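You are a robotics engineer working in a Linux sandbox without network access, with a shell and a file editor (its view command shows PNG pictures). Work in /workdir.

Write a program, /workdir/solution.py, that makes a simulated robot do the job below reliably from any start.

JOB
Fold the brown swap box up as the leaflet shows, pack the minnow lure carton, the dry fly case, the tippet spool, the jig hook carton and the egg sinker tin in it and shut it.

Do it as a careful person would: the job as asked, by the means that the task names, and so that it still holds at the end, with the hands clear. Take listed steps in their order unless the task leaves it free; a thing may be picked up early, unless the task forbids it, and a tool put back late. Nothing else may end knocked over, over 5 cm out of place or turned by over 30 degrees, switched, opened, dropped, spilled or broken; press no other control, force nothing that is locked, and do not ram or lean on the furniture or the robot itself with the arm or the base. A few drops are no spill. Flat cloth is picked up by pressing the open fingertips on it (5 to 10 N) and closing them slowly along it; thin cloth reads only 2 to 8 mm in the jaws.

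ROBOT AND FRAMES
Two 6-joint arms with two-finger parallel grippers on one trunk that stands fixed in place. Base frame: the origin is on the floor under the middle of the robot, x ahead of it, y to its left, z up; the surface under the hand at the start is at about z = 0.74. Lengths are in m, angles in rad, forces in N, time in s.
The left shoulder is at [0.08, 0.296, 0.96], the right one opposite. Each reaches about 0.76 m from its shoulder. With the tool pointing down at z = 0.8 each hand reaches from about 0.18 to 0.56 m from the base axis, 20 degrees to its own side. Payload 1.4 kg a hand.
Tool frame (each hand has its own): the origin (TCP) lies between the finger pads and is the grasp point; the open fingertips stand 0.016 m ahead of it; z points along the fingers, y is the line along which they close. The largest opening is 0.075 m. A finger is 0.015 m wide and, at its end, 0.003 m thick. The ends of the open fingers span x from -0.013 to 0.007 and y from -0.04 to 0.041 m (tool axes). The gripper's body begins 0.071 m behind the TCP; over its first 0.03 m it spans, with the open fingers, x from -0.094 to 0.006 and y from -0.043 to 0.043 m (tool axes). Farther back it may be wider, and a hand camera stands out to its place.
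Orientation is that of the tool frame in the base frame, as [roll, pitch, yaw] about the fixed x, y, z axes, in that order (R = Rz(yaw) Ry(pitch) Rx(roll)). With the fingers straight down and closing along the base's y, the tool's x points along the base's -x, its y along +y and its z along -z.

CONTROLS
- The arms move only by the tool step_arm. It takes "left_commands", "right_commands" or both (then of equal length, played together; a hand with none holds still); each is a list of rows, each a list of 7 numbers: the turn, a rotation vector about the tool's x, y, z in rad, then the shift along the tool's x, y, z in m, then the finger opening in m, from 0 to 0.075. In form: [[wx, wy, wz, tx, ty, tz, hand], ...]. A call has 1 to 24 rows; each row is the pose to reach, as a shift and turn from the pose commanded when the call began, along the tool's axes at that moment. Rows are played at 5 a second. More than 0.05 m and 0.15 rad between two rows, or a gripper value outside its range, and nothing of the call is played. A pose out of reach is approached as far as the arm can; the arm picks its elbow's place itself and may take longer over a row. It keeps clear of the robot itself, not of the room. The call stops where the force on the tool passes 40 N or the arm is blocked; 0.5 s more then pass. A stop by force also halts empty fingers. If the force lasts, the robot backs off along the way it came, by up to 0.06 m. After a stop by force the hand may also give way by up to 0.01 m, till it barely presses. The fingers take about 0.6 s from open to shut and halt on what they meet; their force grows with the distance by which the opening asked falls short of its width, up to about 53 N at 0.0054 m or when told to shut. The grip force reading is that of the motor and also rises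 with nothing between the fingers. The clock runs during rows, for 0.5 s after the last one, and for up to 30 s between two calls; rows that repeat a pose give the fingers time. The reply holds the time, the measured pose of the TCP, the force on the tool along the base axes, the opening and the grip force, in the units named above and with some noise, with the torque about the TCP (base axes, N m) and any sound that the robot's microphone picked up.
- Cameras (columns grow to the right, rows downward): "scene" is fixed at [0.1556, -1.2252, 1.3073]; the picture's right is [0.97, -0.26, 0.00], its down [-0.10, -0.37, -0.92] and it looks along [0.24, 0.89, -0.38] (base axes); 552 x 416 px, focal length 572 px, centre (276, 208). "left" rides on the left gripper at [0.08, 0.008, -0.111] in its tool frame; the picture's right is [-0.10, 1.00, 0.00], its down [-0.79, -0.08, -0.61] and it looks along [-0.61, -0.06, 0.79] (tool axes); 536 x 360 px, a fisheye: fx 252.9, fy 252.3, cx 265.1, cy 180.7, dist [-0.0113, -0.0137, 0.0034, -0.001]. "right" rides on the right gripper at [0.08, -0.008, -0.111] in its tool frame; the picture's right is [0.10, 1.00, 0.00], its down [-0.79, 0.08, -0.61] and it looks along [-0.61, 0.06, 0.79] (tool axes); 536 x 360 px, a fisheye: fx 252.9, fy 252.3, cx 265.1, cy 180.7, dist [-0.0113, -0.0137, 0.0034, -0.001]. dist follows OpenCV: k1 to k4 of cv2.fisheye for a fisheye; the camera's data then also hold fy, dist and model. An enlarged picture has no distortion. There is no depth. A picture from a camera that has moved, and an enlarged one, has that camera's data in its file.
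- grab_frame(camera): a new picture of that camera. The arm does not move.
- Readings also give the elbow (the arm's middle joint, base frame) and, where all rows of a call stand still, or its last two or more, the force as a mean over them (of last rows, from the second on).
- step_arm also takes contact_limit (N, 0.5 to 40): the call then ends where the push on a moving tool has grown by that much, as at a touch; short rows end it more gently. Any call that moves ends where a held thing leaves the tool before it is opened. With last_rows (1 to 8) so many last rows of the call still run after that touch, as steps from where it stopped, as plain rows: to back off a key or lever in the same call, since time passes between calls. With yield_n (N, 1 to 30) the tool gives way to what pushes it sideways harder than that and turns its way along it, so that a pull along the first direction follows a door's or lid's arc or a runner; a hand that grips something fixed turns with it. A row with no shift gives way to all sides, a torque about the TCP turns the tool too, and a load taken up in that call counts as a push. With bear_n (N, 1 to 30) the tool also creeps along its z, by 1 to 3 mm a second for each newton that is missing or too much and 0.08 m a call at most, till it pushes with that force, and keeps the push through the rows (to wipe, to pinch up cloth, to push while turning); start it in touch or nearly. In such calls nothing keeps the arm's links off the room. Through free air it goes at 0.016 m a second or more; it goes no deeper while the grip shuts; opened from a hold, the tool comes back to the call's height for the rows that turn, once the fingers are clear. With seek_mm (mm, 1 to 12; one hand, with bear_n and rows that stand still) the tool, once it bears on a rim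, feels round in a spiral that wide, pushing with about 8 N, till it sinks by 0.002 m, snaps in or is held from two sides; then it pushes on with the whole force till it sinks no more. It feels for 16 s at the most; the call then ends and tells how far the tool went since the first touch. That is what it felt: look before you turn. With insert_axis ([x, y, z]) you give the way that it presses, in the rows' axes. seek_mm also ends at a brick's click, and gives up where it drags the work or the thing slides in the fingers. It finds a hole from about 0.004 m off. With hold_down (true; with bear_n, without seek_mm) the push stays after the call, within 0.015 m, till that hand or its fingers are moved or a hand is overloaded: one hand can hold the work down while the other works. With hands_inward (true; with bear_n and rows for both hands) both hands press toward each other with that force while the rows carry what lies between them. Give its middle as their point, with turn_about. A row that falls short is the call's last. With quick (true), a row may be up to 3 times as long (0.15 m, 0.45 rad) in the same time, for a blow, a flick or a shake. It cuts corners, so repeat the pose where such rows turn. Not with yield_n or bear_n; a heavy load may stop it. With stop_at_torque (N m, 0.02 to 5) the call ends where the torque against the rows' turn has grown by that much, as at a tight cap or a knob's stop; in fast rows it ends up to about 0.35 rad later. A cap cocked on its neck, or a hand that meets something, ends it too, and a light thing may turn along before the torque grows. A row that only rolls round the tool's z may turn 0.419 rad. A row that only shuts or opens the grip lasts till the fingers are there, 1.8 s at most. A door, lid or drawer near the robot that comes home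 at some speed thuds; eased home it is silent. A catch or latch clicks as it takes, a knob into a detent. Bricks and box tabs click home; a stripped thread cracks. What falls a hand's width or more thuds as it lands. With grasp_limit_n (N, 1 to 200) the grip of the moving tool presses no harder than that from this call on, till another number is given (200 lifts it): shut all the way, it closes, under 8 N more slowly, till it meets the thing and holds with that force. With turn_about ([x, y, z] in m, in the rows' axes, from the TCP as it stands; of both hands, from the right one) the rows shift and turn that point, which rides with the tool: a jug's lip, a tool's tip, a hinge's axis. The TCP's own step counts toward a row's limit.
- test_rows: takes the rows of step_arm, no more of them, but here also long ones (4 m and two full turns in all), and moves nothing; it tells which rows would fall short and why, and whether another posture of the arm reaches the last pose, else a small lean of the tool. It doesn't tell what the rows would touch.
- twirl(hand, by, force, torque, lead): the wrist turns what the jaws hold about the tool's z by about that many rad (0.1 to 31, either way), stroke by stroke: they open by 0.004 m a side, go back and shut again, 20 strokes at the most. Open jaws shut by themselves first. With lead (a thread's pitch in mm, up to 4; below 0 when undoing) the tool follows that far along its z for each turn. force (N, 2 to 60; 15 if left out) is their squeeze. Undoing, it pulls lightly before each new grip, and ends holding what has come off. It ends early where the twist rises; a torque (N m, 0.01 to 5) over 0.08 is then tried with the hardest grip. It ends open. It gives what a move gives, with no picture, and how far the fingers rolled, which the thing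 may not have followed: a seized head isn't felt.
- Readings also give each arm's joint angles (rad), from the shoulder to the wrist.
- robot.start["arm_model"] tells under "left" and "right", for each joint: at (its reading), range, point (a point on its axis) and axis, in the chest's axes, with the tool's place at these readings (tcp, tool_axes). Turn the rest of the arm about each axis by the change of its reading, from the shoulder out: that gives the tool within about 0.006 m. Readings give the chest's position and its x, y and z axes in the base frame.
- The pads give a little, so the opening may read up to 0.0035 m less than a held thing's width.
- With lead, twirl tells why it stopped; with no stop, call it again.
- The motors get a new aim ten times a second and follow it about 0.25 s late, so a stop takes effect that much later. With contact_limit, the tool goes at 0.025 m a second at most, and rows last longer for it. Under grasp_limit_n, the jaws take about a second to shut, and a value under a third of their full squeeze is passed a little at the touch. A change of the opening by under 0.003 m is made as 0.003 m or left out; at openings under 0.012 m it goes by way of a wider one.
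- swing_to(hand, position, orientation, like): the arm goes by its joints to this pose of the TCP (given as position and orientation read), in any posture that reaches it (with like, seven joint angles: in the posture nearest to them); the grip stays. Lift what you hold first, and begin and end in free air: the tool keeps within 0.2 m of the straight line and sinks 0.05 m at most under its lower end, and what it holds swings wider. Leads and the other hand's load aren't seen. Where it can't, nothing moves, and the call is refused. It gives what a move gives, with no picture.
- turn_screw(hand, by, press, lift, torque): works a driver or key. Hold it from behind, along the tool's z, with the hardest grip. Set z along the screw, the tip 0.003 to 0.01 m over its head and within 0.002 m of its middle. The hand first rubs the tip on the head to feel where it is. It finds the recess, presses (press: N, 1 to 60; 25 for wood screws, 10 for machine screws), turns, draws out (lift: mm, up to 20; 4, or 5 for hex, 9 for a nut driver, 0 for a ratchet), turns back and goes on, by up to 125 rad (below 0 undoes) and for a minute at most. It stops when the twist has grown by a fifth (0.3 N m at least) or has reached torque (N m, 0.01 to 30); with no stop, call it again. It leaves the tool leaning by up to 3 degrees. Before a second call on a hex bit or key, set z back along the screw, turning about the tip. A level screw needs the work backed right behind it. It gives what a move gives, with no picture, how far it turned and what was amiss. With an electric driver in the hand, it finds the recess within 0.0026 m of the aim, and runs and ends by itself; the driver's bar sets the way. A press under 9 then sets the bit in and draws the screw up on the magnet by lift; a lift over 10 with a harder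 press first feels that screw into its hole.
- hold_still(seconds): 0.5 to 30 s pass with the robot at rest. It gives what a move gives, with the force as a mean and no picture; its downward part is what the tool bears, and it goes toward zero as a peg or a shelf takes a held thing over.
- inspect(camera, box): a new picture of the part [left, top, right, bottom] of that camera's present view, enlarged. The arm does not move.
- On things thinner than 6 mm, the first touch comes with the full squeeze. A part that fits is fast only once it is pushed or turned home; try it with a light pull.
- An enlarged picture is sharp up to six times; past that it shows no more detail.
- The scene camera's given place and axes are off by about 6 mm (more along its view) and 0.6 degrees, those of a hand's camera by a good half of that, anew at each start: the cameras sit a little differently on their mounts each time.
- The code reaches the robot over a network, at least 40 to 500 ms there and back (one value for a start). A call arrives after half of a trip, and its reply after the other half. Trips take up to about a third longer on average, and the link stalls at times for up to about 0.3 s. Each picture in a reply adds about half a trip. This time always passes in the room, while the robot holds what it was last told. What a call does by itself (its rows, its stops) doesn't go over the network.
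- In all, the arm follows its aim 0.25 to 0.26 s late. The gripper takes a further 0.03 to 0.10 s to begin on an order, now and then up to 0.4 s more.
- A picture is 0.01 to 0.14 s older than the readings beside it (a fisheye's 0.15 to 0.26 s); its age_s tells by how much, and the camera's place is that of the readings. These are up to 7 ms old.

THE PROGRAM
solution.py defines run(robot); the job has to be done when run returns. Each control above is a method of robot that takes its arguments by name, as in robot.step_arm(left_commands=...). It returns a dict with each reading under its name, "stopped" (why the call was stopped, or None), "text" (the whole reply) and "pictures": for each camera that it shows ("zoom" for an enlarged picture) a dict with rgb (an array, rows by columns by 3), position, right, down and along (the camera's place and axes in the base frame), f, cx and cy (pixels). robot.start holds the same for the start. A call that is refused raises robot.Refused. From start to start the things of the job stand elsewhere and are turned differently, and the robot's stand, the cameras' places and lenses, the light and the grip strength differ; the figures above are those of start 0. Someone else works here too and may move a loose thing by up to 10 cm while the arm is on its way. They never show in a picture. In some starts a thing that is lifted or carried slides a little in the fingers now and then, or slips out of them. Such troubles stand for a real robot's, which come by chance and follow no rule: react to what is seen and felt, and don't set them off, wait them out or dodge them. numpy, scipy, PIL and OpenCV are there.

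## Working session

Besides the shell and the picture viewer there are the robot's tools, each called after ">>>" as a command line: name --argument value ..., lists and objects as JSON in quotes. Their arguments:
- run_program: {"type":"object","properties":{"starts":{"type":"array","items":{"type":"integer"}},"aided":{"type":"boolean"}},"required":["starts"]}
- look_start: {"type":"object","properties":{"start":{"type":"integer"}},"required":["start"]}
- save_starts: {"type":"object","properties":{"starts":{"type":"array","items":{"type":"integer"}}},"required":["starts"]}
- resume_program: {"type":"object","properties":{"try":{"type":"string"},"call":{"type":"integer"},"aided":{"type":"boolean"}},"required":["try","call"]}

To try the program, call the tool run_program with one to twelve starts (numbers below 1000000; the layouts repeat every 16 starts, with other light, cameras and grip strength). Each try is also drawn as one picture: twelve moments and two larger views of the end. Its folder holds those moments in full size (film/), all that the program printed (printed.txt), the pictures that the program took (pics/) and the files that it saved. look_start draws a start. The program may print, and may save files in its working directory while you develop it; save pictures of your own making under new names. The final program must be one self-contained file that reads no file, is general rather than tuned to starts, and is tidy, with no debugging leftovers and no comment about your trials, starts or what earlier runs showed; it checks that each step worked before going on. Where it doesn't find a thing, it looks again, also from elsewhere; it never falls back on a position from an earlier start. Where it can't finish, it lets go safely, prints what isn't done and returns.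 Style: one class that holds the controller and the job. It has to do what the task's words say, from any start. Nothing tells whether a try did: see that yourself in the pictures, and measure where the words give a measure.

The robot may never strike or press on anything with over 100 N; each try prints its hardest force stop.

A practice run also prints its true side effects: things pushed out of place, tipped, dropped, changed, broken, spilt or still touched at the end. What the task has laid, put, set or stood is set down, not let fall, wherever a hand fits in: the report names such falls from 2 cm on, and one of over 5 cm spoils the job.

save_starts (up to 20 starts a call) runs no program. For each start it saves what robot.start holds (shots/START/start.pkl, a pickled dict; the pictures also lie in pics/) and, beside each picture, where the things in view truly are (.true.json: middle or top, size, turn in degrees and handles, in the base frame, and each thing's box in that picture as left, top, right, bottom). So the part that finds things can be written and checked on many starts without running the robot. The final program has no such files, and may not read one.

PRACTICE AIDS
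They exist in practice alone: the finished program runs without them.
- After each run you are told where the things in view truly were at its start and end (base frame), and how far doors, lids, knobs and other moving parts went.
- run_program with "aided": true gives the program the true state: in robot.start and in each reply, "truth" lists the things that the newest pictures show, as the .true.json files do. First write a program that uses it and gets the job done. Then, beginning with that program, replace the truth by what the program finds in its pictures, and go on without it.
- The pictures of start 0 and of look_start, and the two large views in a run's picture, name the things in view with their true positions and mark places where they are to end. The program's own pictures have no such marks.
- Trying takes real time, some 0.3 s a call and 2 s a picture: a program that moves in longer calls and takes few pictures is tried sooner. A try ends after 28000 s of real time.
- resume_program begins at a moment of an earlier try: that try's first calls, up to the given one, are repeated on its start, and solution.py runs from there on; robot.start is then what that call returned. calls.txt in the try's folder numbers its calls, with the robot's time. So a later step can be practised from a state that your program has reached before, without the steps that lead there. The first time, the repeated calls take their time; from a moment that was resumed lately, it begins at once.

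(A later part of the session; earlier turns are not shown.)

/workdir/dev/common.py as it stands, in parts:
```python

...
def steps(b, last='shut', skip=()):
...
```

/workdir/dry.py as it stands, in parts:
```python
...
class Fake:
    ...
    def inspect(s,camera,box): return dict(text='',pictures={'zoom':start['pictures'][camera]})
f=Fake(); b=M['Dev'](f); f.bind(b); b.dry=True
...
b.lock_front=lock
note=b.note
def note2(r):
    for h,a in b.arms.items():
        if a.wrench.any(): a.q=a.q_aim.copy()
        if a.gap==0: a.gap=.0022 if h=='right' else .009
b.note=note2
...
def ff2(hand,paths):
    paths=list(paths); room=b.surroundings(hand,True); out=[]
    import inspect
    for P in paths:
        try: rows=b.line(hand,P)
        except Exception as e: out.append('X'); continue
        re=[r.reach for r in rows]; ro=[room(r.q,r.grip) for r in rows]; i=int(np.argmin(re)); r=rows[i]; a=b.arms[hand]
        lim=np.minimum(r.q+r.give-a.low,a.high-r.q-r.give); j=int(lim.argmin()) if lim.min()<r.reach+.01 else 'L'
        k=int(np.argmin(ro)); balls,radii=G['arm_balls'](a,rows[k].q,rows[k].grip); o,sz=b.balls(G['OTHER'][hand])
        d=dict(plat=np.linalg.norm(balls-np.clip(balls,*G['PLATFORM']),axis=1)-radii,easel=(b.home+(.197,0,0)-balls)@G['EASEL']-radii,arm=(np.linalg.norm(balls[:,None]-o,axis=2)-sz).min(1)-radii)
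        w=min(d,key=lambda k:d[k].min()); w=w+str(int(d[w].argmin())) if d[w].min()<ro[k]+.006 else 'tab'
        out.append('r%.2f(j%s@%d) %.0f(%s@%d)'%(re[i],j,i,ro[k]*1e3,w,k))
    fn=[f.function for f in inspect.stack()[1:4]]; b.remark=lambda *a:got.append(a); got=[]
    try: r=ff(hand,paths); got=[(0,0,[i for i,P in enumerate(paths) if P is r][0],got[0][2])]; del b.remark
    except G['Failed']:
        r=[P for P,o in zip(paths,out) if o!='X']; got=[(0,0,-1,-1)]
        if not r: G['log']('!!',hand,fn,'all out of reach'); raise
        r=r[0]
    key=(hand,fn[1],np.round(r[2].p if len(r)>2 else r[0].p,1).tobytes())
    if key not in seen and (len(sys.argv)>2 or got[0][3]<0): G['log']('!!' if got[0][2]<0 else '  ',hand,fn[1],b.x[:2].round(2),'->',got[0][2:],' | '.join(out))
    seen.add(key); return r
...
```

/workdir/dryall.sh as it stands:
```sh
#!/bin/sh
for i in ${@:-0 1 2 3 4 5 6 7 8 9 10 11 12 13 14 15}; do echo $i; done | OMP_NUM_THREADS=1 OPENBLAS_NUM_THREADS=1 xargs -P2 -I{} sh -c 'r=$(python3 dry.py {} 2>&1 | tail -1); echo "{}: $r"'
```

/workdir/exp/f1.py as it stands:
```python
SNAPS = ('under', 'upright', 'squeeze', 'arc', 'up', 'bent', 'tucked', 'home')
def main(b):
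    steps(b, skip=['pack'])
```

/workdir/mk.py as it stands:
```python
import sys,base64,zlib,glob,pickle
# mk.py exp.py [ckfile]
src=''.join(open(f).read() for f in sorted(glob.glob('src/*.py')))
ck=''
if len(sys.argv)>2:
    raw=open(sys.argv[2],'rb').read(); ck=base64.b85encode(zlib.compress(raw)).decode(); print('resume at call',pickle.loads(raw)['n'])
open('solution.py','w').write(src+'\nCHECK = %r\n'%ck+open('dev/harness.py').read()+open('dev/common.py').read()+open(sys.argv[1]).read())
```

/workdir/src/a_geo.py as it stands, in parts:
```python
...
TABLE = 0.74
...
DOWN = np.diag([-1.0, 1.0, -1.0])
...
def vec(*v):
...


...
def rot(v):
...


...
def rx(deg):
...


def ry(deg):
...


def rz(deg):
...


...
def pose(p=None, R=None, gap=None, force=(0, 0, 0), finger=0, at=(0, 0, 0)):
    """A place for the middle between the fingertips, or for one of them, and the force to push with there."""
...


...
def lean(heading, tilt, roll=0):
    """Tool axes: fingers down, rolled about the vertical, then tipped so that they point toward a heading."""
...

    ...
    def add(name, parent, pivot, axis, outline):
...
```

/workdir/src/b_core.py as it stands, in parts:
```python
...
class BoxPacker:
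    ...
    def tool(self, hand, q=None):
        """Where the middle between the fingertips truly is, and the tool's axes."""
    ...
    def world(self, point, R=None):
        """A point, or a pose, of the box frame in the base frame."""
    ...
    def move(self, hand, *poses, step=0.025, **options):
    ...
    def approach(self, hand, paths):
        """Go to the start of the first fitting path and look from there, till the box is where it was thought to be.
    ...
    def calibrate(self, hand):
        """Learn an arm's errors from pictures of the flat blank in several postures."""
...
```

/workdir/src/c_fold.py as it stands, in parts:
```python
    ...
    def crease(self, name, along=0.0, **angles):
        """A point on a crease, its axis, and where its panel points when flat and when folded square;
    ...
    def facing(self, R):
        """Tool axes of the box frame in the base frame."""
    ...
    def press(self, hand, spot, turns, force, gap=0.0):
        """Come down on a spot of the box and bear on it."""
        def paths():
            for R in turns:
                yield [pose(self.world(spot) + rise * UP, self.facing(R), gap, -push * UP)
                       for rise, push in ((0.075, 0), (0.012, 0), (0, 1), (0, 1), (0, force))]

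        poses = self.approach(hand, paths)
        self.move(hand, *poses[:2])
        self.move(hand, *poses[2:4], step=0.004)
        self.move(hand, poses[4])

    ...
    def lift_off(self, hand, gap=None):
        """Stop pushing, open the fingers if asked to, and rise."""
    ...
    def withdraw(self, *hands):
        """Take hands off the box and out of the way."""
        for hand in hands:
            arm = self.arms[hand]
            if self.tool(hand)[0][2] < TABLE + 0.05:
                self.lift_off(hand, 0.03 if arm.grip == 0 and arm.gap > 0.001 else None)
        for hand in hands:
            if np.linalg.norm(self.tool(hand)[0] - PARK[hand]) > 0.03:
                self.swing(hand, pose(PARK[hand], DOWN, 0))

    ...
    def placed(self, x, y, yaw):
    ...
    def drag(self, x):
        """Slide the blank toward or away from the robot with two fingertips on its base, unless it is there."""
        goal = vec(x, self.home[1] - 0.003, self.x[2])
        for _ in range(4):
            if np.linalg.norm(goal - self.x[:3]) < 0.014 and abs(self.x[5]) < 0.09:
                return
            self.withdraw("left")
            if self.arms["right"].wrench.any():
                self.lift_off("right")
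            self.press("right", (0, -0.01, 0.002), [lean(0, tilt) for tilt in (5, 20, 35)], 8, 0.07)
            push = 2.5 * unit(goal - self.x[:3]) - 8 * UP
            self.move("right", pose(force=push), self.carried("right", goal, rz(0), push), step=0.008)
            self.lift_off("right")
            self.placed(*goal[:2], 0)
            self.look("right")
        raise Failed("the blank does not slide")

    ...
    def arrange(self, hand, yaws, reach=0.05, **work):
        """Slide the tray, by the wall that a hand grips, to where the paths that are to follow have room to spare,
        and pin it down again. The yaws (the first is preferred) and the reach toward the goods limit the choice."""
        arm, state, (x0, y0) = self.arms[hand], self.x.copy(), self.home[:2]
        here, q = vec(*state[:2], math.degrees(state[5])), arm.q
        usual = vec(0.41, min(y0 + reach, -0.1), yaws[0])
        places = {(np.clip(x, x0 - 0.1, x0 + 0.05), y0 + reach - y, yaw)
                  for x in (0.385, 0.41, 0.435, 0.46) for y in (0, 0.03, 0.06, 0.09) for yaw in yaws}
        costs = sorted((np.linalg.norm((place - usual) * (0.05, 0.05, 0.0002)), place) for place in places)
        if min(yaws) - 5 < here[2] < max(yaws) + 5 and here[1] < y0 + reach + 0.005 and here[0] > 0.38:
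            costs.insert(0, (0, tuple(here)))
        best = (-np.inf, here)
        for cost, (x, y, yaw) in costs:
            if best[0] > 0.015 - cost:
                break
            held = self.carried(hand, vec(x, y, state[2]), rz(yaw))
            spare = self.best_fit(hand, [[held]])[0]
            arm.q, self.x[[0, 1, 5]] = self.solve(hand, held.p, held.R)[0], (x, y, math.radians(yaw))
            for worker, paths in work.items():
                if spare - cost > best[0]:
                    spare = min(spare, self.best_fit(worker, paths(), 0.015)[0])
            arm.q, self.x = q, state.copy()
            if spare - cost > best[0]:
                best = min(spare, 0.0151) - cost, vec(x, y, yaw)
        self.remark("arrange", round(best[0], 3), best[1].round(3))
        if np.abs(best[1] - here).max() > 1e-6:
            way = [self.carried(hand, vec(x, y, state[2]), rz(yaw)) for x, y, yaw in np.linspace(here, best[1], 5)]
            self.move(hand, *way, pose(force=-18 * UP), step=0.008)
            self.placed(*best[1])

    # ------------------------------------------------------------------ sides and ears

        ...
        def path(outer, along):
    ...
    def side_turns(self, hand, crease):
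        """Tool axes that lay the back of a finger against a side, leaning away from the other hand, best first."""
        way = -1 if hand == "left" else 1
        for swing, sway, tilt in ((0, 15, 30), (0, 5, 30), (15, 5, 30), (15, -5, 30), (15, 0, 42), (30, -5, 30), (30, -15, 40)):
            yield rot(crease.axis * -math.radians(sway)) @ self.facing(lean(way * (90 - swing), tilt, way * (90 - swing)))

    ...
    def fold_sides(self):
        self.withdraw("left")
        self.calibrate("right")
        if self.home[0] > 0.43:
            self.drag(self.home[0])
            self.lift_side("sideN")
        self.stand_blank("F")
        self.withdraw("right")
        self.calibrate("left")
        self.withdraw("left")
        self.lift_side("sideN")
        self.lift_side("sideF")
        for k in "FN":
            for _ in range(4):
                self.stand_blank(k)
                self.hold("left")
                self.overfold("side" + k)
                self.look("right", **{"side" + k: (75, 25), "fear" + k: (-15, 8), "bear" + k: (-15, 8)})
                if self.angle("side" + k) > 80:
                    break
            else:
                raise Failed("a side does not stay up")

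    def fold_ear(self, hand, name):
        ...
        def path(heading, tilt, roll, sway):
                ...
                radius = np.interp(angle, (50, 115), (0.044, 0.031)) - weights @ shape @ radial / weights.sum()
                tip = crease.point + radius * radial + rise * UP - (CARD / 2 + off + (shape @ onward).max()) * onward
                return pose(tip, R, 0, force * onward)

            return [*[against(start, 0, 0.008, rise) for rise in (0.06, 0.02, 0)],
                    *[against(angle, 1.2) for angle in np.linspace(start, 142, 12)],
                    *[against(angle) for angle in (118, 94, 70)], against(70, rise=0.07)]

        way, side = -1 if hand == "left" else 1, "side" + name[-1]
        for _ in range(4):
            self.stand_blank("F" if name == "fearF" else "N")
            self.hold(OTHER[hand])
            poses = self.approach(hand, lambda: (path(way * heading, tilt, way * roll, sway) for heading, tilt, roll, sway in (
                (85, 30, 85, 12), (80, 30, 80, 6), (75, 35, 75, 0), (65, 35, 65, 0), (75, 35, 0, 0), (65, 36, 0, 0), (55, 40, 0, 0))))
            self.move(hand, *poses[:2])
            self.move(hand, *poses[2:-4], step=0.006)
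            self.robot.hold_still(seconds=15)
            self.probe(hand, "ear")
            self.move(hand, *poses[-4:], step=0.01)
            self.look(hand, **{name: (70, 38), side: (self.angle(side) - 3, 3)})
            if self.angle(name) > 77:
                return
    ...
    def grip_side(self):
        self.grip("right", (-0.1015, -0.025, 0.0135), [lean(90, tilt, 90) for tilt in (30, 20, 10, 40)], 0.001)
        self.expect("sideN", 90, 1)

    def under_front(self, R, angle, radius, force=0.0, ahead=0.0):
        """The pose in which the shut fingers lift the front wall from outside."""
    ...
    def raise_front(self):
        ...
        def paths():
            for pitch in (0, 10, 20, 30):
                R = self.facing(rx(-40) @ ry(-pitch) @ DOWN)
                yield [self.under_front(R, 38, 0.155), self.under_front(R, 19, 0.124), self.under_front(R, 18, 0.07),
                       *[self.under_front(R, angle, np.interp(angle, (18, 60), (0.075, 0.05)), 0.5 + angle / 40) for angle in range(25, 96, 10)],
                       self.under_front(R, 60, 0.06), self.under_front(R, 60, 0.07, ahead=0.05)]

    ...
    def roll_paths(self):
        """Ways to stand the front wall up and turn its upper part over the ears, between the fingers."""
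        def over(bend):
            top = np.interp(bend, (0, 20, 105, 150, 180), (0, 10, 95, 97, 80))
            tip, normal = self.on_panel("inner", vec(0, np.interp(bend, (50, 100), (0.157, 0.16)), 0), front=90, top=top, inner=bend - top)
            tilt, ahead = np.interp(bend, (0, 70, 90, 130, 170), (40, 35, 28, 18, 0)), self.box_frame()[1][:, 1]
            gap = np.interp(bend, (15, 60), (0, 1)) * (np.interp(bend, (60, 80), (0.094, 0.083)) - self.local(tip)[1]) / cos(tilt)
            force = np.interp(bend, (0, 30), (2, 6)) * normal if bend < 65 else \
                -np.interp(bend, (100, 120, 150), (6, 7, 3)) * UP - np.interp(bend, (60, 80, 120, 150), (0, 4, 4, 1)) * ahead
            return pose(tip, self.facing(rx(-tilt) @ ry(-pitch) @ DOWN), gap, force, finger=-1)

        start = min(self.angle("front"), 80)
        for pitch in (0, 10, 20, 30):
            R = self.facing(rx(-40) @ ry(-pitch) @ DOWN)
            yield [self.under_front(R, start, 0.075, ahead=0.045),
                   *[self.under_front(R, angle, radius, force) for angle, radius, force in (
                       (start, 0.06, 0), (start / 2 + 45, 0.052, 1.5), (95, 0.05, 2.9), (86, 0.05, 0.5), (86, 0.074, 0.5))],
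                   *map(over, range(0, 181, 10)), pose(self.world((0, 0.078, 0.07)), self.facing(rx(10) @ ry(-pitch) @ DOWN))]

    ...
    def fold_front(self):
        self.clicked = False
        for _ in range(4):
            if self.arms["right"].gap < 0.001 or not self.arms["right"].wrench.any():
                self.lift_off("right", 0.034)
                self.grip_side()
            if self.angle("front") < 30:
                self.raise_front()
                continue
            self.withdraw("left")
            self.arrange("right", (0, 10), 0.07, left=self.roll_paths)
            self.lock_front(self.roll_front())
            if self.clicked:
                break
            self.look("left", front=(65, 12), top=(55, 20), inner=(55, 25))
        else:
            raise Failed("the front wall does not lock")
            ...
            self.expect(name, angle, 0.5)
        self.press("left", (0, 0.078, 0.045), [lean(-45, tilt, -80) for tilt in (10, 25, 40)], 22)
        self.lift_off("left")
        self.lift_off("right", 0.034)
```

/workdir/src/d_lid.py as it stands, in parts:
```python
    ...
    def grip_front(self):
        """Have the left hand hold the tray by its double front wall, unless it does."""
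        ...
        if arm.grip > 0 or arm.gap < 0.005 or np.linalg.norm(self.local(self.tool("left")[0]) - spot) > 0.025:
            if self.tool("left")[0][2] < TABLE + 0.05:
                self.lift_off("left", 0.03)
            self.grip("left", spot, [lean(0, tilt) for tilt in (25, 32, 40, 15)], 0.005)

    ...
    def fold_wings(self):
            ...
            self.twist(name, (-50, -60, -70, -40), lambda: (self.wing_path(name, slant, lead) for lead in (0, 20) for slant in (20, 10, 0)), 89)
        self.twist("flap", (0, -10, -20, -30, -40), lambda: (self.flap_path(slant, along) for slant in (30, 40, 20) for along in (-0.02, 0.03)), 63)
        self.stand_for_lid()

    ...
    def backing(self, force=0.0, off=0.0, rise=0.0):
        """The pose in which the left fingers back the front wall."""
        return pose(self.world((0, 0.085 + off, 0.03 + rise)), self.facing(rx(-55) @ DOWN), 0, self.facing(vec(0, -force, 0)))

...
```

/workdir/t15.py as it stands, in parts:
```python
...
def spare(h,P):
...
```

```bash
cd /workdir && sed -i 's/(75, 35, 0, 0), (65, 36, 0, 0), (55, 40, 0, 0))))/(75, 35, 0, 0), (72, 45, 0, 0), (66, 52, 0, 0), (55, 52, 0, 0))))/' src/c_fold.py && python3 mk.py exp/f1.py; time sh dryall.sh; for i in 15 2 7 8 14 5; do echo "--- $i"; grep -v '=====\|  fit' /tmp/dry$i/log.txt | cut -c1-260; done
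```

```text
1: dry ok 302 calls 686 s
0: dry ok 301 calls 678 s
2: dry ok 332 calls 738 s
3: dry ok 300 calls 682 s
4: dry ok 295 calls 668 s
5: dry ok 298 calls 674 s
6: dry ok 302 calls 679 s
7: dry ok 335 calls 767 s
9: dry ok 337 calls 769 s
8: dry ok 303 calls 687 s
10: dry ok 335 calls 757 s
11: dry ok 295 calls 671 s
12: FAIL the right hand does not reach [ 0.375 -0.41   0.855] [('steps', 1767), ('fold_wings', 1547), ('twist', 1499), ('grip_front', 1443), ('withdraw', 1090), ('lift_off', 1083), ('move', 538), ('line', 461)]
14: FAIL the left hand has no room to work [('steps', 1767), ('fold_ears', 1331), ('square_side', 1262), ('approach', 681), ('ff2', 66), ('first_fit', 632)]
13: dry ok 300 calls 678 s
15: dry ok 296 calls 662 s
--- 15
home [ 0.396 -0.087  0.74 ]
  remark arrange 0.015 [ 0.396 -0.087  0.332]
  remark arrange 0.009 [ 0.41  -0.097  0.   ]
  remark arrange 0.015 [ 0.41  -0.097  0.   ]
  remark arrange 0.015 [  0.41   -0.097 -50.   ]
  remark arrange 0.015 [  0.41   -0.097 -50.   ]
  remark arrange -0.002 [ 0.446 -0.127  0.   ]
  remark arrange 0.015 [ 0.41  -0.097  0.   ]
--- 2
home [ 0.351 -0.089  0.74 ]
  remark arrange 0.014 [ 0.401 -0.109  0.   ]
  remark arrange 0.007 [ 0.401 -0.099 -8.   ]
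  remark arrange 0.015 [ 0.401 -0.099 -8.   ]
  remark arrange 0.015 [  0.401  -0.099 -50.   ]
  remark arrange 0.015 [  0.401  -0.099 -50.   ]
  remark arrange -0.002 [ 0.401 -0.099  0.   ]
  remark arrange 0.013 [  0.401  -0.099 -10.   ]
--- 7
home [ 0.349 -0.247  0.74 ]
  remark arrange 0.002 [ 0.399 -0.177  0.   ]
  remark arrange 0.007 [ 0.399 -0.197 -8.   ]
  remark arrange 0.011 [  0.385  -0.227 -20.   ]
  remark arrange 0.015 [  0.399  -0.197 -50.   ]
  remark arrange 0.015 [  0.399  -0.197 -50.   ]
  remark arrange 0.004 [  0.399  -0.257 -10.   ]
  remark arrange 0.011 [  0.385  -0.227 -20.   ]
--- 8
home [ 0.494 -0.236  0.74 ]
  remark arrange 0.014 [ 0.394 -0.166  0.   ]
  remark arrange 0.008 [ 0.41  -0.186  0.   ]
  remark arrange 0.011 [  0.394  -0.216 -20.   ]
  remark arrange 0.015 [  0.41   -0.186 -50.   ]
  remark arrange 0.015 [  0.41   -0.186 -50.   ]
  remark arrange 0.005 [ 0.46  -0.216  0.   ]
  remark arrange 0.011 [  0.394  -0.216 -20.   ]
--- 14
home [ 0.46  -0.298  0.741]
!! left ['approach', 'square_side', 'fold_ears'] all out of reach
--- 5
home [ 0.48  -0.132  0.739]
  remark arrange 0.015 [ 0.4   -0.135  0.   ]
  remark arrange 0.007 [ 0.41  -0.112  0.   ]
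  remark arrange 0.014 [ 0.41  -0.112  0.   ]
  remark arrange 0.015 [  0.41   -0.112 -50.   ]
  remark arrange 0.015 [  0.41   -0.112 -50.   ]
  remark arrange 0.002 [ 0.46  -0.172  0.   ]
  remark arrange 0.013 [ 0.41  -0.112  0.   ]
real	1m52.731s
user	3m33.033s
sys	0m1.083s
```

```bash
cd /workdir && python3 - <<'E'
s=open('src/c_fold.py').read()
s=s.replace('''            if self.tool(hand)[0][2] < TABLE + 0.05:
                self.lift_off(hand, 0.03 if arm.grip == 0 and arm.gap > 0.001 else None)
''','''            grips = arm.grip == 0 and arm.gap > 0.001
            if grips or arm.wrench.any():
                self.lift_off(hand, 0.03 if grips else None)
''')
s=s.replace('''        for swing, sway, tilt in ((0, 15, 30), (0, 5, 30), (15, 5, 30), (15, -5, 30), (15, 0, 42), (30, -5, 30), (30, -15, 40)):
            yield rot(crease.axis * -math.radians(sway)) @ self.facing(lean(way * (90 - swing), tilt, way * (90 - swing)))''',
'''        for heading, tilt, roll, sway in ((90, 30, 90, 15), (90, 30, 90, 5), (75, 30, 75, 5), (75, 30, 75, -5), (75, 42, 75, 0),
                                          (60, 30, 60, -5), (72, 45, 0, 0), (64, 52, 0, 0)):
            yield rot(crease.axis * -math.radians(sway)) @ self.facing(lean(way * heading, tilt, way * roll))''')
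s=s.replace('''        self.calibrate("right")
        if self.home''','''        self.calibrate("right")
        if np.linalg.norm(self.x[:3] - self.home) < 0.03:
            self.home = self.x[:3].copy()
        if self.home''')
open('src/c_fold.py','w').write(s)
s=open('src/d_lid.py').read()
s=s.replace('''            if self.tool("left")[0][2] < TABLE + 0.05:
                self.lift_off("left", 0.03)
''','''            if arm.wrench.any() or arm.grip == 0 < arm.gap - 0.001:
                self.lift_off("left", 0.03)
''')
open('src/d_lid.py','w').write(s)
E
python3 mk.py exp/f1.py; sh dryall.sh 12 14; python3 dry.py 15 v; python3 dry.py 14 v;  grep -h 'twist\|tuck\|back\|stand' /tmp/dry15/log.txt | cut -c1-250; echo; grep -v ==== /tmp/dry14/log.txt | cut -c1-250
```

```text
12: FAIL the left hand does not reach [0.296 0.398 1.041] [('steps', 1771), ('fold_sides', 1280), ('stand_blank', 1270), ('drag', 1111), ('withdraw', 1091), ('lift_off', 1083), ('move', 538), ('line', 461)]
14: FAIL the left hand does not reach [0.295 0.401 1.042] [('steps', 1771), ('fold_sides', 1289), ('hold', 1074), ('withdraw', 1091), ('lift_off', 1083), ('move', 538), ('line', 461)]
FAIL the left hand does not reach [0.295 0.401 1.042] [('steps', 1771), ('fold_sides', 1289), ('hold', 1074), ('withdraw', 1091), ('lift_off', 1083), ('move', 538), ('line', 461)]
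FAIL the left hand does not reach [0.295 0.401 1.042] [('steps', 1771), ('fold_sides', 1289), ('hold', 1074), ('withdraw', 1091), ('lift_off', 1083), ('move', 538), ('line', 461)]

  fit 0 right [249. 249.]
  fit 0 scene [282. 282.]
home [ 0.46  -0.298  0.741]
   right pinch [ 0.46 -0.3 ] -> (0, np.float64(0.067)) r0.64(jL@13) 76(tab@3) | r0.38(j5@13) 76(tab@3) | r0.63(j5@13) 76(tab@3) | r0.45(j5@13) 76(tab@3)
   right press [ 0.46 -0.3 ] -> (0, np.float64(0.07)) r0.57(j3@0) 79(tab@2) | r0.99(j3@0) 75(tab@2) | r0.71(j2@4) 37(tab@2)
```

```bash
cd /workdir && python3 - <<'E'
s=open('dry.py').read()
s=s.replace("        if a.gap==0: a.gap=.0022 if h=='right' else .009","        import inspect\n        fn=[f.function for f in inspect.stack()]\n        if a.gap==0 and (('grip' in fn or 'twist' in fn) and 'swing' not in fn and abs(b.tool(h)[0][2]-.98)>.02 or h in held): a.gap=.0022 if h=='right' else .009; held.add(h)\n        elif a.gap>0: held.discard(h)")
s=s.replace("note=b.note","note=b.note; held=set()")
open('dry.py','w').write(s)
E
sh dryall.sh 12 14; python3 dry.py 15 v; python3 dry.py 14 v;  grep -h 'twist\|tuck\|back\|stand' /tmp/dry15/log.txt | cut -c1-250; echo; grep -v ==== /tmp/dry14/log.txt | cut -c1-230
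```

```text
14: FAIL the left hand has no room to work [('steps', 1771), ('fold_front', 1430), ('roll_front', 1398), ('approach', 681), ('ff2', 69), ('first_fit', 632)]
12: dry ok 299 calls 681 s
dry ok 291 calls 656 s
FAIL the left hand has no room to work [('steps', 1771), ('fold_front', 1430), ('roll_front', 1398), ('approach', 681), ('ff2', 69), ('first_fit', 632)]
===== fold_back
   right raise_back [ 0.41 -0.1 ] -> (2, np.float64(0.009)) X | r0.01(j3@0) 19(tab@2) | r0.32(j3@0) 18(tab@2) | r0.43(j4@3) 18(tab@2) | r0.46(j4@1) 18(tab@2)
   left stand_lid_up [ 0.41 -0.1 ] -> (0, np.float64(0.032)) r0.61(j4@0) 41(tab@1)
   right twist [ 0.41 -0.1 ] -> (1, np.float64(0.046)) r0.04(j3@15) 106(arm14@10) | r0.23(j3@15) 125(arm14@10) | r0.41(j3@15) 142(plat28@6) | r-0.01(jL@0) 106(arm14@10) | r0.21(j3@0) 125(arm14@10) | r0.40(j3@0) 142(plat28@5)
   right twist [ 0.41 -0.1 ] -> (0, np.float64(0.01)) r0.09(j3@15) 25(arm36@6) | r0.27(j3@15) 34(plat1@1) | r0.44(j3@0) 36(plat1@1) | r0.09(j3@15) 26(arm36@5) | r0.27(j3@15) 35(plat1@1) | r0.44(j3@15) 37(plat1@1)

  fit 0 right [249. 249.]
  fit 0 scene [282. 282.]
home [ 0.46  -0.298  0.741]
   right pinch [ 0.46 -0.3 ] -> (0, np.float64(0.067)) r0.64(jL@13) 76(tab@3) | r0.38(j5@13) 76(tab@3) | r0.63(j5@13) 76(tab@3) | r0.45(j5@13) 76(tab@3)
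   right press [ 0.46 -0.3 ] -> (0, np.float64(0.07)) r0.57(j3@0) 79(tab@2) | r0.99(j3@0) 75(tab@2) | r0.71(j2@4) 37(tab@2)
   left press [ 0.37 -0.3 ] -> (1, np.float64(0.002)) r-0.02(jL@0) 21(tab@2) | r0.06(jL@0) 41(tab@2) | r0.26(jL@0) 49(tab@2) | r0.65(j1@4) 42(plat28@2)
   right overfold [ 0.37 -0.3 ] -> (2, np.float64(0.042)) X | r0.01(j3@0) 51(tab@2) | r0.27(j3@0) 51(arm16@19) | r0.41(jL@19) 40(arm16@19) | r0.29(jL@19) 19(tab@2) | r0.72(jL@19) 39(arm16@19) | r0.27(j3@0) 35(tab@2) | r0.55(j3@23)
   right press [ 0.37 -0.3 ] -> (0, np.float64(0.068)) r0.75(j3@0) 77(plat28@2) | r0.62(j2@4) 46(plat28@1) | r0.34(j2@4) 24(plat28@1)
   right overfold [ 0.4 -0.3] -> (3, np.float64(0.009)) X | X | r0.01(j5@0) 4(plat22@1) | r0.12(j5@1) 18(plat22@1) | X | r0.36(j2@2) 9(plat22@1) | r0.53(j3@23) -12(plat28@11) | r0.56(j3@23) -13(plat28@14)
   right fold_ear [ 0.4 -0.3] -> (5, np.float64(0.003)) X | X | X | r0.01(j5@4) 24(plat22@2) | r0.44(j3@18) 8(plat28@2) | r0.37(j3@18) 12(plat28@14) | r0.38(j3@18) 4(plat28@14) | r0.57(j3@0) -8(plat28@14)
   right fold_ear [ 0.4 -0.3] -> (2, np.float64(0.04)) X | X | r0.21(j3@0) 52(tab@2) | r0.41(j3@0) 52(tab@2) | X | X | r0.20(jL@0) 39(tab@2) | r0.57(j4@11) 34(tab@2)
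   left fold_ear [ 0.4 -0.3] -> (0, np.float64(0.005)) r0.07(jL@14) 22(plat17@2) | r0.26(jL@14) 27(plat20@2) | r0.70(jL@14) 22(plat28@2) | r0.71(jL@14) -3(plat28@2) | r0.81(jL@14) -30(plat28@2) | r0.84(j5@0) -30(plat28@1) | r0.85(
   left fold_ear [ 0.37 -0.3 ] -> (7, np.float64(0.025)) X | X | X | X | X | X | r0.03(jL@0) 27(tab@8) | r0.21(jL@0) 34(tab@2)
   left square_side [ 0.37 -0.3 ] -> (7, np.float64(-0.002)) X | X | X | X | X | X | X | r0.04(jL@0) 61(tab@1)
   right grip [ 0.37 -0.3 ] -> (1, np.float64(0.039)) r0.03(j5@0) 56(plat22@2) | r0.20(j5@1) 56(plat19@2) | r0.37(j5@3) 56(plat16@2) | X
   left raise_front [ 0.37 -0.3 ] -> (0, np.float64(0.018)) r0.53(jL@10) 27(tab@2) | r0.95(jL@10) 27(tab@2) | r0.91(j5@10) 25(tab@2) | r0.87(j5@10) 21(tab@2)
  remark arrange -inf [ 0.373 -0.301  0.   ]
!! left ['approach', 'roll_front', 'fold_front'] all out of reach
```

```bash
cd /workdir && python3 - <<'E'
s=open('src/c_fold.py').read()
s=s.replace('''        for pitch in (0, 10, 20, 30):
            R = self.facing(rx(-40) @ ry(-pitch) @ DOWN)
            yield [self.under_front(R, start, 0.075''','''        for pitch in (0, 10, 20, 30, 38):
            R = self.facing(rx(-40) @ ry(-pitch) @ DOWN)
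            yield [self.under_front(R, start, 0.075''')
s=s.replace('''*map(over, range(0, 181, 10)), pose(self.world((0, 0.078, 0.07)), self.facing(rx(10) @ ry(-pitch) @ DOWN))]''','''*map(over, range(0, 181, 10)), pose(self.world((0, 0.078, 0.03)), self.facing(rx(10) @ ry(-pitch) @ DOWN))]''')
s=s.replace('self.arrange("right", (0, 10), 0.07','self.arrange("right", (0, -10, -20), 0.07')
old=s[s.index('            poses = self.approach(hand, lambda: (path(way * heading, tilt, way * roll, sway)'):s.index("            self.move(hand, *poses[:2])\n            self.move(hand, *poses[2:-4], step=0.006)")]
s=s.replace(old,'''            poses = self.approach(hand, lambda: (path(way * heading, tilt, way * roll, sway) for heading, tilt, roll, sway in turns))
''')
s=s.replace('''        way, side = -1 if hand == "left" else 1, "side" + name[-1]
''','''        way, side = -1 if hand == "left" else 1, "side" + name[-1]
        turns = [(85, 30, 85, 12), (80, 30, 80, 6), (75, 35, 75, 0), (65, 35, 65, 0)]
        turns += [(55, 30, 55, 0)] if side == "sideN" else [(75, 35, 0, 0), (72, 45, 0, 0), (66, 52, 0, 0), (55, 52, 0, 0)]
''')
s=s.replace("(72, 45, 0, 0), (64, 52, 0, 0)):","(72, 45, 0, 0), (64, 52, 0, 0), (55, 52, 0, 0)):")
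open('src/c_fold.py','w').write(s)
s=open('dry.py').read()
s=s.replace("key=(hand,fn[1],np.round","key=(hand,fn[1],len(paths),round(b.x[5],1),np.round")
open('dry.py','w').write(s)
E
python3 mk.py exp/f1.py; python3 dry.py 14 v; python3 dry.py 15 v;  grep -h 'twist' /tmp/dry15/log.txt | tail -1| cut -c1-250; echo; grep -v ==== /tmp/dry14/log.txt | tail -22 | cut -c1-200
```

```text
dry ok 337 calls 764 s
dry ok 291 calls 655 s
   right twist [ 0.45 -0.13] -> (2, np.float64(0.001)) r0.27(j4@12) -8(arm25@12) | r0.29(j4@12) -8(arm25@12) | r0.34(j4@12) 10(arm36@12) | r0.38(j4@12) 1(arm25@12) | r0.26(jL@12) -19(arm25@12) | r0.27(jL@12) 7(arm25@12)

   left fold_ear [ 0.4 -0.3] -> (0, np.float64(0.005)) r0.07(jL@14) 22(plat17@2) | r0.26(jL@14) 27(plat20@2) | r0.70(jL@14) 22(plat28@2) | r0.71(jL@14) -3(plat28@2) | r0.33(jL@14) -27(plat28@2)
   left fold_ear [ 0.37 -0.3 ] -> (7, np.float64(0.025)) X | X | X | X | X | X | r0.03(jL@0) 27(tab@8) | r0.21(jL@0) 34(tab@2)
   left square_side [ 0.37 -0.3 ] -> (8, np.float64(0.029)) X | X | X | X | X | X | X | r0.04(jL@0) 61(tab@1) | r0.16(jL@5) 56(tab@1)
   right grip [ 0.37 -0.3 ] -> (1, np.float64(0.039)) r0.03(j5@0) 56(plat22@2) | r0.20(j5@0) 56(plat19@2) | r0.37(j5@3) 56(plat16@2) | X
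   left raise_front [ 0.37 -0.3 ] -> (0, np.float64(0.018)) r0.53(jL@10) 27(tab@2) | r0.95(jL@10) 27(tab@2) | r0.91(j5@10) 25(tab@2) | r0.87(j5@10) 21(tab@2)
  remark arrange -0.03 [  0.385  -0.228 -20.   ]
!! left roll_front [ 0.38 -0.23] -> (-1, -1) X | X | X | r0.13(jL@25) -17(arm36@25) | r0.57(jL@25) -31(arm36@25)
   left press [ 0.38 -0.23] -> (2, np.float64(-0.011)) X | r0.28(jL@0) -6(arm14@2) | r1.02(j1@4) -2(arm14@2)
   left grip [ 0.38 -0.23] -> (0, np.float64(0.028)) r0.63(jL@0) 37(plat28@2) | r0.88(j3@0) 28(plat28@2) | r1.04(j1@3) 11(tab@2) | r0.09(jL@0) 54(plat28@2)
  remark arrange 0.009 [ 0.41  -0.248  0.   ]
   right raise_back [ 0.41 -0.25] -> (4, np.float64(0.009)) X | X | X | X | r0.15(j3@0) 18(tab@1)
  remark arrange -0.005 [  0.385  -0.248 -20.   ]
   left stand_lid_up [ 0.38 -0.25] -> (0, np.float64(-0.001)) r0.04(jL@1) 14(tab@1)
   left grip [ 0.38 -0.25] -> (0, np.float64(0.028)) r0.38(jL@0) 37(plat28@2) | r0.74(jL@0) 28(plat28@2) | r0.98(j1@3) 20(plat28@2) | X
  remark arrange 0.013 [  0.385  -0.248 -60.   ]
   right twist [ 0.38 -0.25] -> (1, np.float64(0.009)) X | r0.09(j3@0) 123(arm14@10) | r0.13(j5@11) 118(plat28@6) | X | r0.06(j3@0) 123(arm16@8) | r0.13(j5@11) 118(plat28@5)
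  remark arrange 0.015 [  0.41   -0.248 -50.   ]
   right twist [ 0.41 -0.25] -> (0, np.float64(0.005)) r0.07(j3@15) 33(plat1@1) | r0.12(j3@0) 36(plat1@1) | r0.11(j3@0) 38(plat1@1) | r0.07(j3@15) 35(plat1@1) | r0.17(j3@15) 37(plat1@1) | r0.16(j3@0) 
  remark arrange 0.006 [  0.435  -0.248 -10.   ]
   right twist [ 0.44 -0.25] -> (2, np.float64(0.009)) r0.36(j4@12) -7(arm25@12) | r0.39(j4@12) -7(arm25@12) | r0.36(j2@12) 18(arm36@12) | r0.52(j4@12) 2(arm25@12) | r0.30(jL@12) -18(arm25@12) | r0.30
  remark arrange -0.005 [  0.385  -0.248 -20.   ]
   left shut [ 0.38 -0.25] -> (2, np.float64(-0.001)) X | r0.04(jL@1) 14(tab@3) | r0.04(jL@3) 14(tab@3)
```

```bash
cd /workdir && python3 - <<'E'
s=open('src/c_fold.py').read()
s=s.replace("[lean(90, tilt, 90) for tilt in (30, 20, 10, 40)], 0.001)","[lean(90, tilt, 90) for tilt in (36, 30, 20, 10)], 0.001)")
s=s.replace('''            self.arrange("right", (0, -10, -20), 0.07, left=self.roll_paths)
''','''            if self.arrange("right", (0, -10, -20), 0.07, left=self.roll_paths) < 0:
                self.lift_off("right", 0.034)
                self.grip_side()
                self.arrange("right", (0, -10, -20), 0.07, left=self.roll_paths)
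''')
s=s.replace('''            self.placed(*best[1])
''','''            self.placed(*best[1])
        return best[0]
''')
s=s.replace("The yaws (the first is preferred) and the reach toward the goods limit the choice.","The yaws (the first is preferred) and the reach toward the goods limit the choice.\n        Tells how much there is to spare.")
s=s.replace('''        self.press("left", (0, 0.078, 0.045), [lean(-45, tilt, -80) for tilt in (10, 25, 40)], 22)
        self.lift_off("left")
        self.lift_off("right", 0.034)''','''        self.withdraw("right")
        self.press("left", (0, 0.078, 0.045), [lean(-45, tilt, -80) for tilt in (10, 25, 40)], 22)
        self.lift_off("left")''')
s=s.replace('''        for _ in range(4):
            if self.arms["right"].gap < 0.001 or''','''        for _ in range(5):
            if self.arms["right"].gap < 0.001 or''')
open('src/c_fold.py','w').write(s)
s=open('src/d_lid.py').read()
s=s.replace("for slant in (30, 40, 20) for along in (-0.02, 0.03))","for slant in (30, 40, 48) for along in (-0.02, 0.03))")
s=s.replace("self.facing(rx(-55) @ DOWN), 0, self.facing(vec(0, -force, 0)))","self.facing(rz(15) @ rx(-55) @ DOWN), 0, self.facing(vec(0, -force, 0)))")
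open('src/d_lid.py','w').write(s)
E
python3 mk.py exp/f1.py; sh dryall.sh 14 15 7 2 8 12; for i in 15 2 7 8 14; do echo "--- $i"; grep -v '=====\|  fit' /tmp/dry$i/log.txt | cut -c1-200; done
```

```text
15: dry ok 290 calls 651 s
14: dry ok 347 calls 778 s
7: dry ok 333 calls 762 s
2: dry ok 327 calls 730 s
8: dry ok 300 calls 680 s
12: dry ok 299 calls 681 s
--- 15
home [ 0.396 -0.087  0.74 ]
  remark arrange 0.015 [ 0.396 -0.087  0.332]
  remark arrange 0.009 [ 0.41  -0.097  0.   ]
  remark arrange 0.015 [ 0.41  -0.097  0.   ]
  remark arrange 0.015 [  0.41   -0.097 -50.   ]
  remark arrange 0.015 [  0.41   -0.097 -50.   ]
  remark arrange 0.015 [ 0.41  -0.097  0.   ]
  remark arrange 0.015 [ 0.41  -0.097  0.   ]
--- 2
home [ 0.351 -0.089  0.74 ]
  remark arrange 0.014 [ 0.401 -0.109  0.   ]
  remark arrange 0.007 [ 0.401 -0.099 -8.   ]
  remark arrange 0.015 [ 0.401 -0.099 -8.   ]
  remark arrange 0.015 [  0.401  -0.099 -50.   ]
  remark arrange 0.015 [  0.401  -0.099 -50.   ]
  remark arrange 0.006 [  0.401  -0.129 -10.   ]
  remark arrange 0.015 [  0.401  -0.129 -10.   ]
--- 7
home [ 0.349 -0.247  0.74 ]
  remark arrange 0.014 [ 0.399 -0.177  0.   ]
  remark arrange 0.007 [ 0.399 -0.197 -8.   ]
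  remark arrange 0.011 [  0.399  -0.227 -20.   ]
  remark arrange 0.015 [  0.399  -0.197 -50.   ]
  remark arrange 0.015 [  0.399  -0.197 -50.   ]
  remark arrange 0.013 [  0.399  -0.197 -10.   ]
  remark arrange 0.011 [  0.399  -0.227 -20.   ]
--- 8
home [ 0.494 -0.236  0.74 ]
  remark arrange 0.015 [ 0.41  -0.166  0.   ]
  remark arrange 0.008 [ 0.41  -0.186  0.   ]
  remark arrange 0.011 [  0.41   -0.216 -20.   ]
  remark arrange 0.015 [  0.41   -0.186 -50.   ]
  remark arrange 0.015 [  0.41   -0.186 -50.   ]
  remark arrange 0.015 [ 0.41  -0.186  0.   ]
  remark arrange 0.011 [  0.41   -0.216 -20.   ]
--- 14
home [ 0.46  -0.298  0.741]
  remark arrange -0.03 [  0.385  -0.228 -20.   ]
  remark arrange 0.015 [  0.385  -0.228 -20.   ]
  remark arrange 0.009 [ 0.41  -0.248  0.   ]
  remark arrange -0.001 [  0.41   -0.248 -20.   ]
  remark arrange 0.013 [  0.385  -0.248 -60.   ]
  remark arrange 0.015 [  0.41   -0.248 -50.   ]
  remark arrange 0.015 [ 0.41  -0.248  0.   ]
  remark arrange -0.001 [  0.41   -0.248 -20.   ]
```

```bash
cd /workdir && cat > exp/f1.py <<'E'
SNAPS = ('overfold', 'ear', 'under', 'upright', 'squeeze', 'arc', 'up', 'raised', 'stood', 'twisted', 'over', 'bent', 'tucked', 'home')
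def main(b):
    steps(b, skip=['pack'])
E
python3 mk.py exp/f1.py
```

```text
(no output)
```

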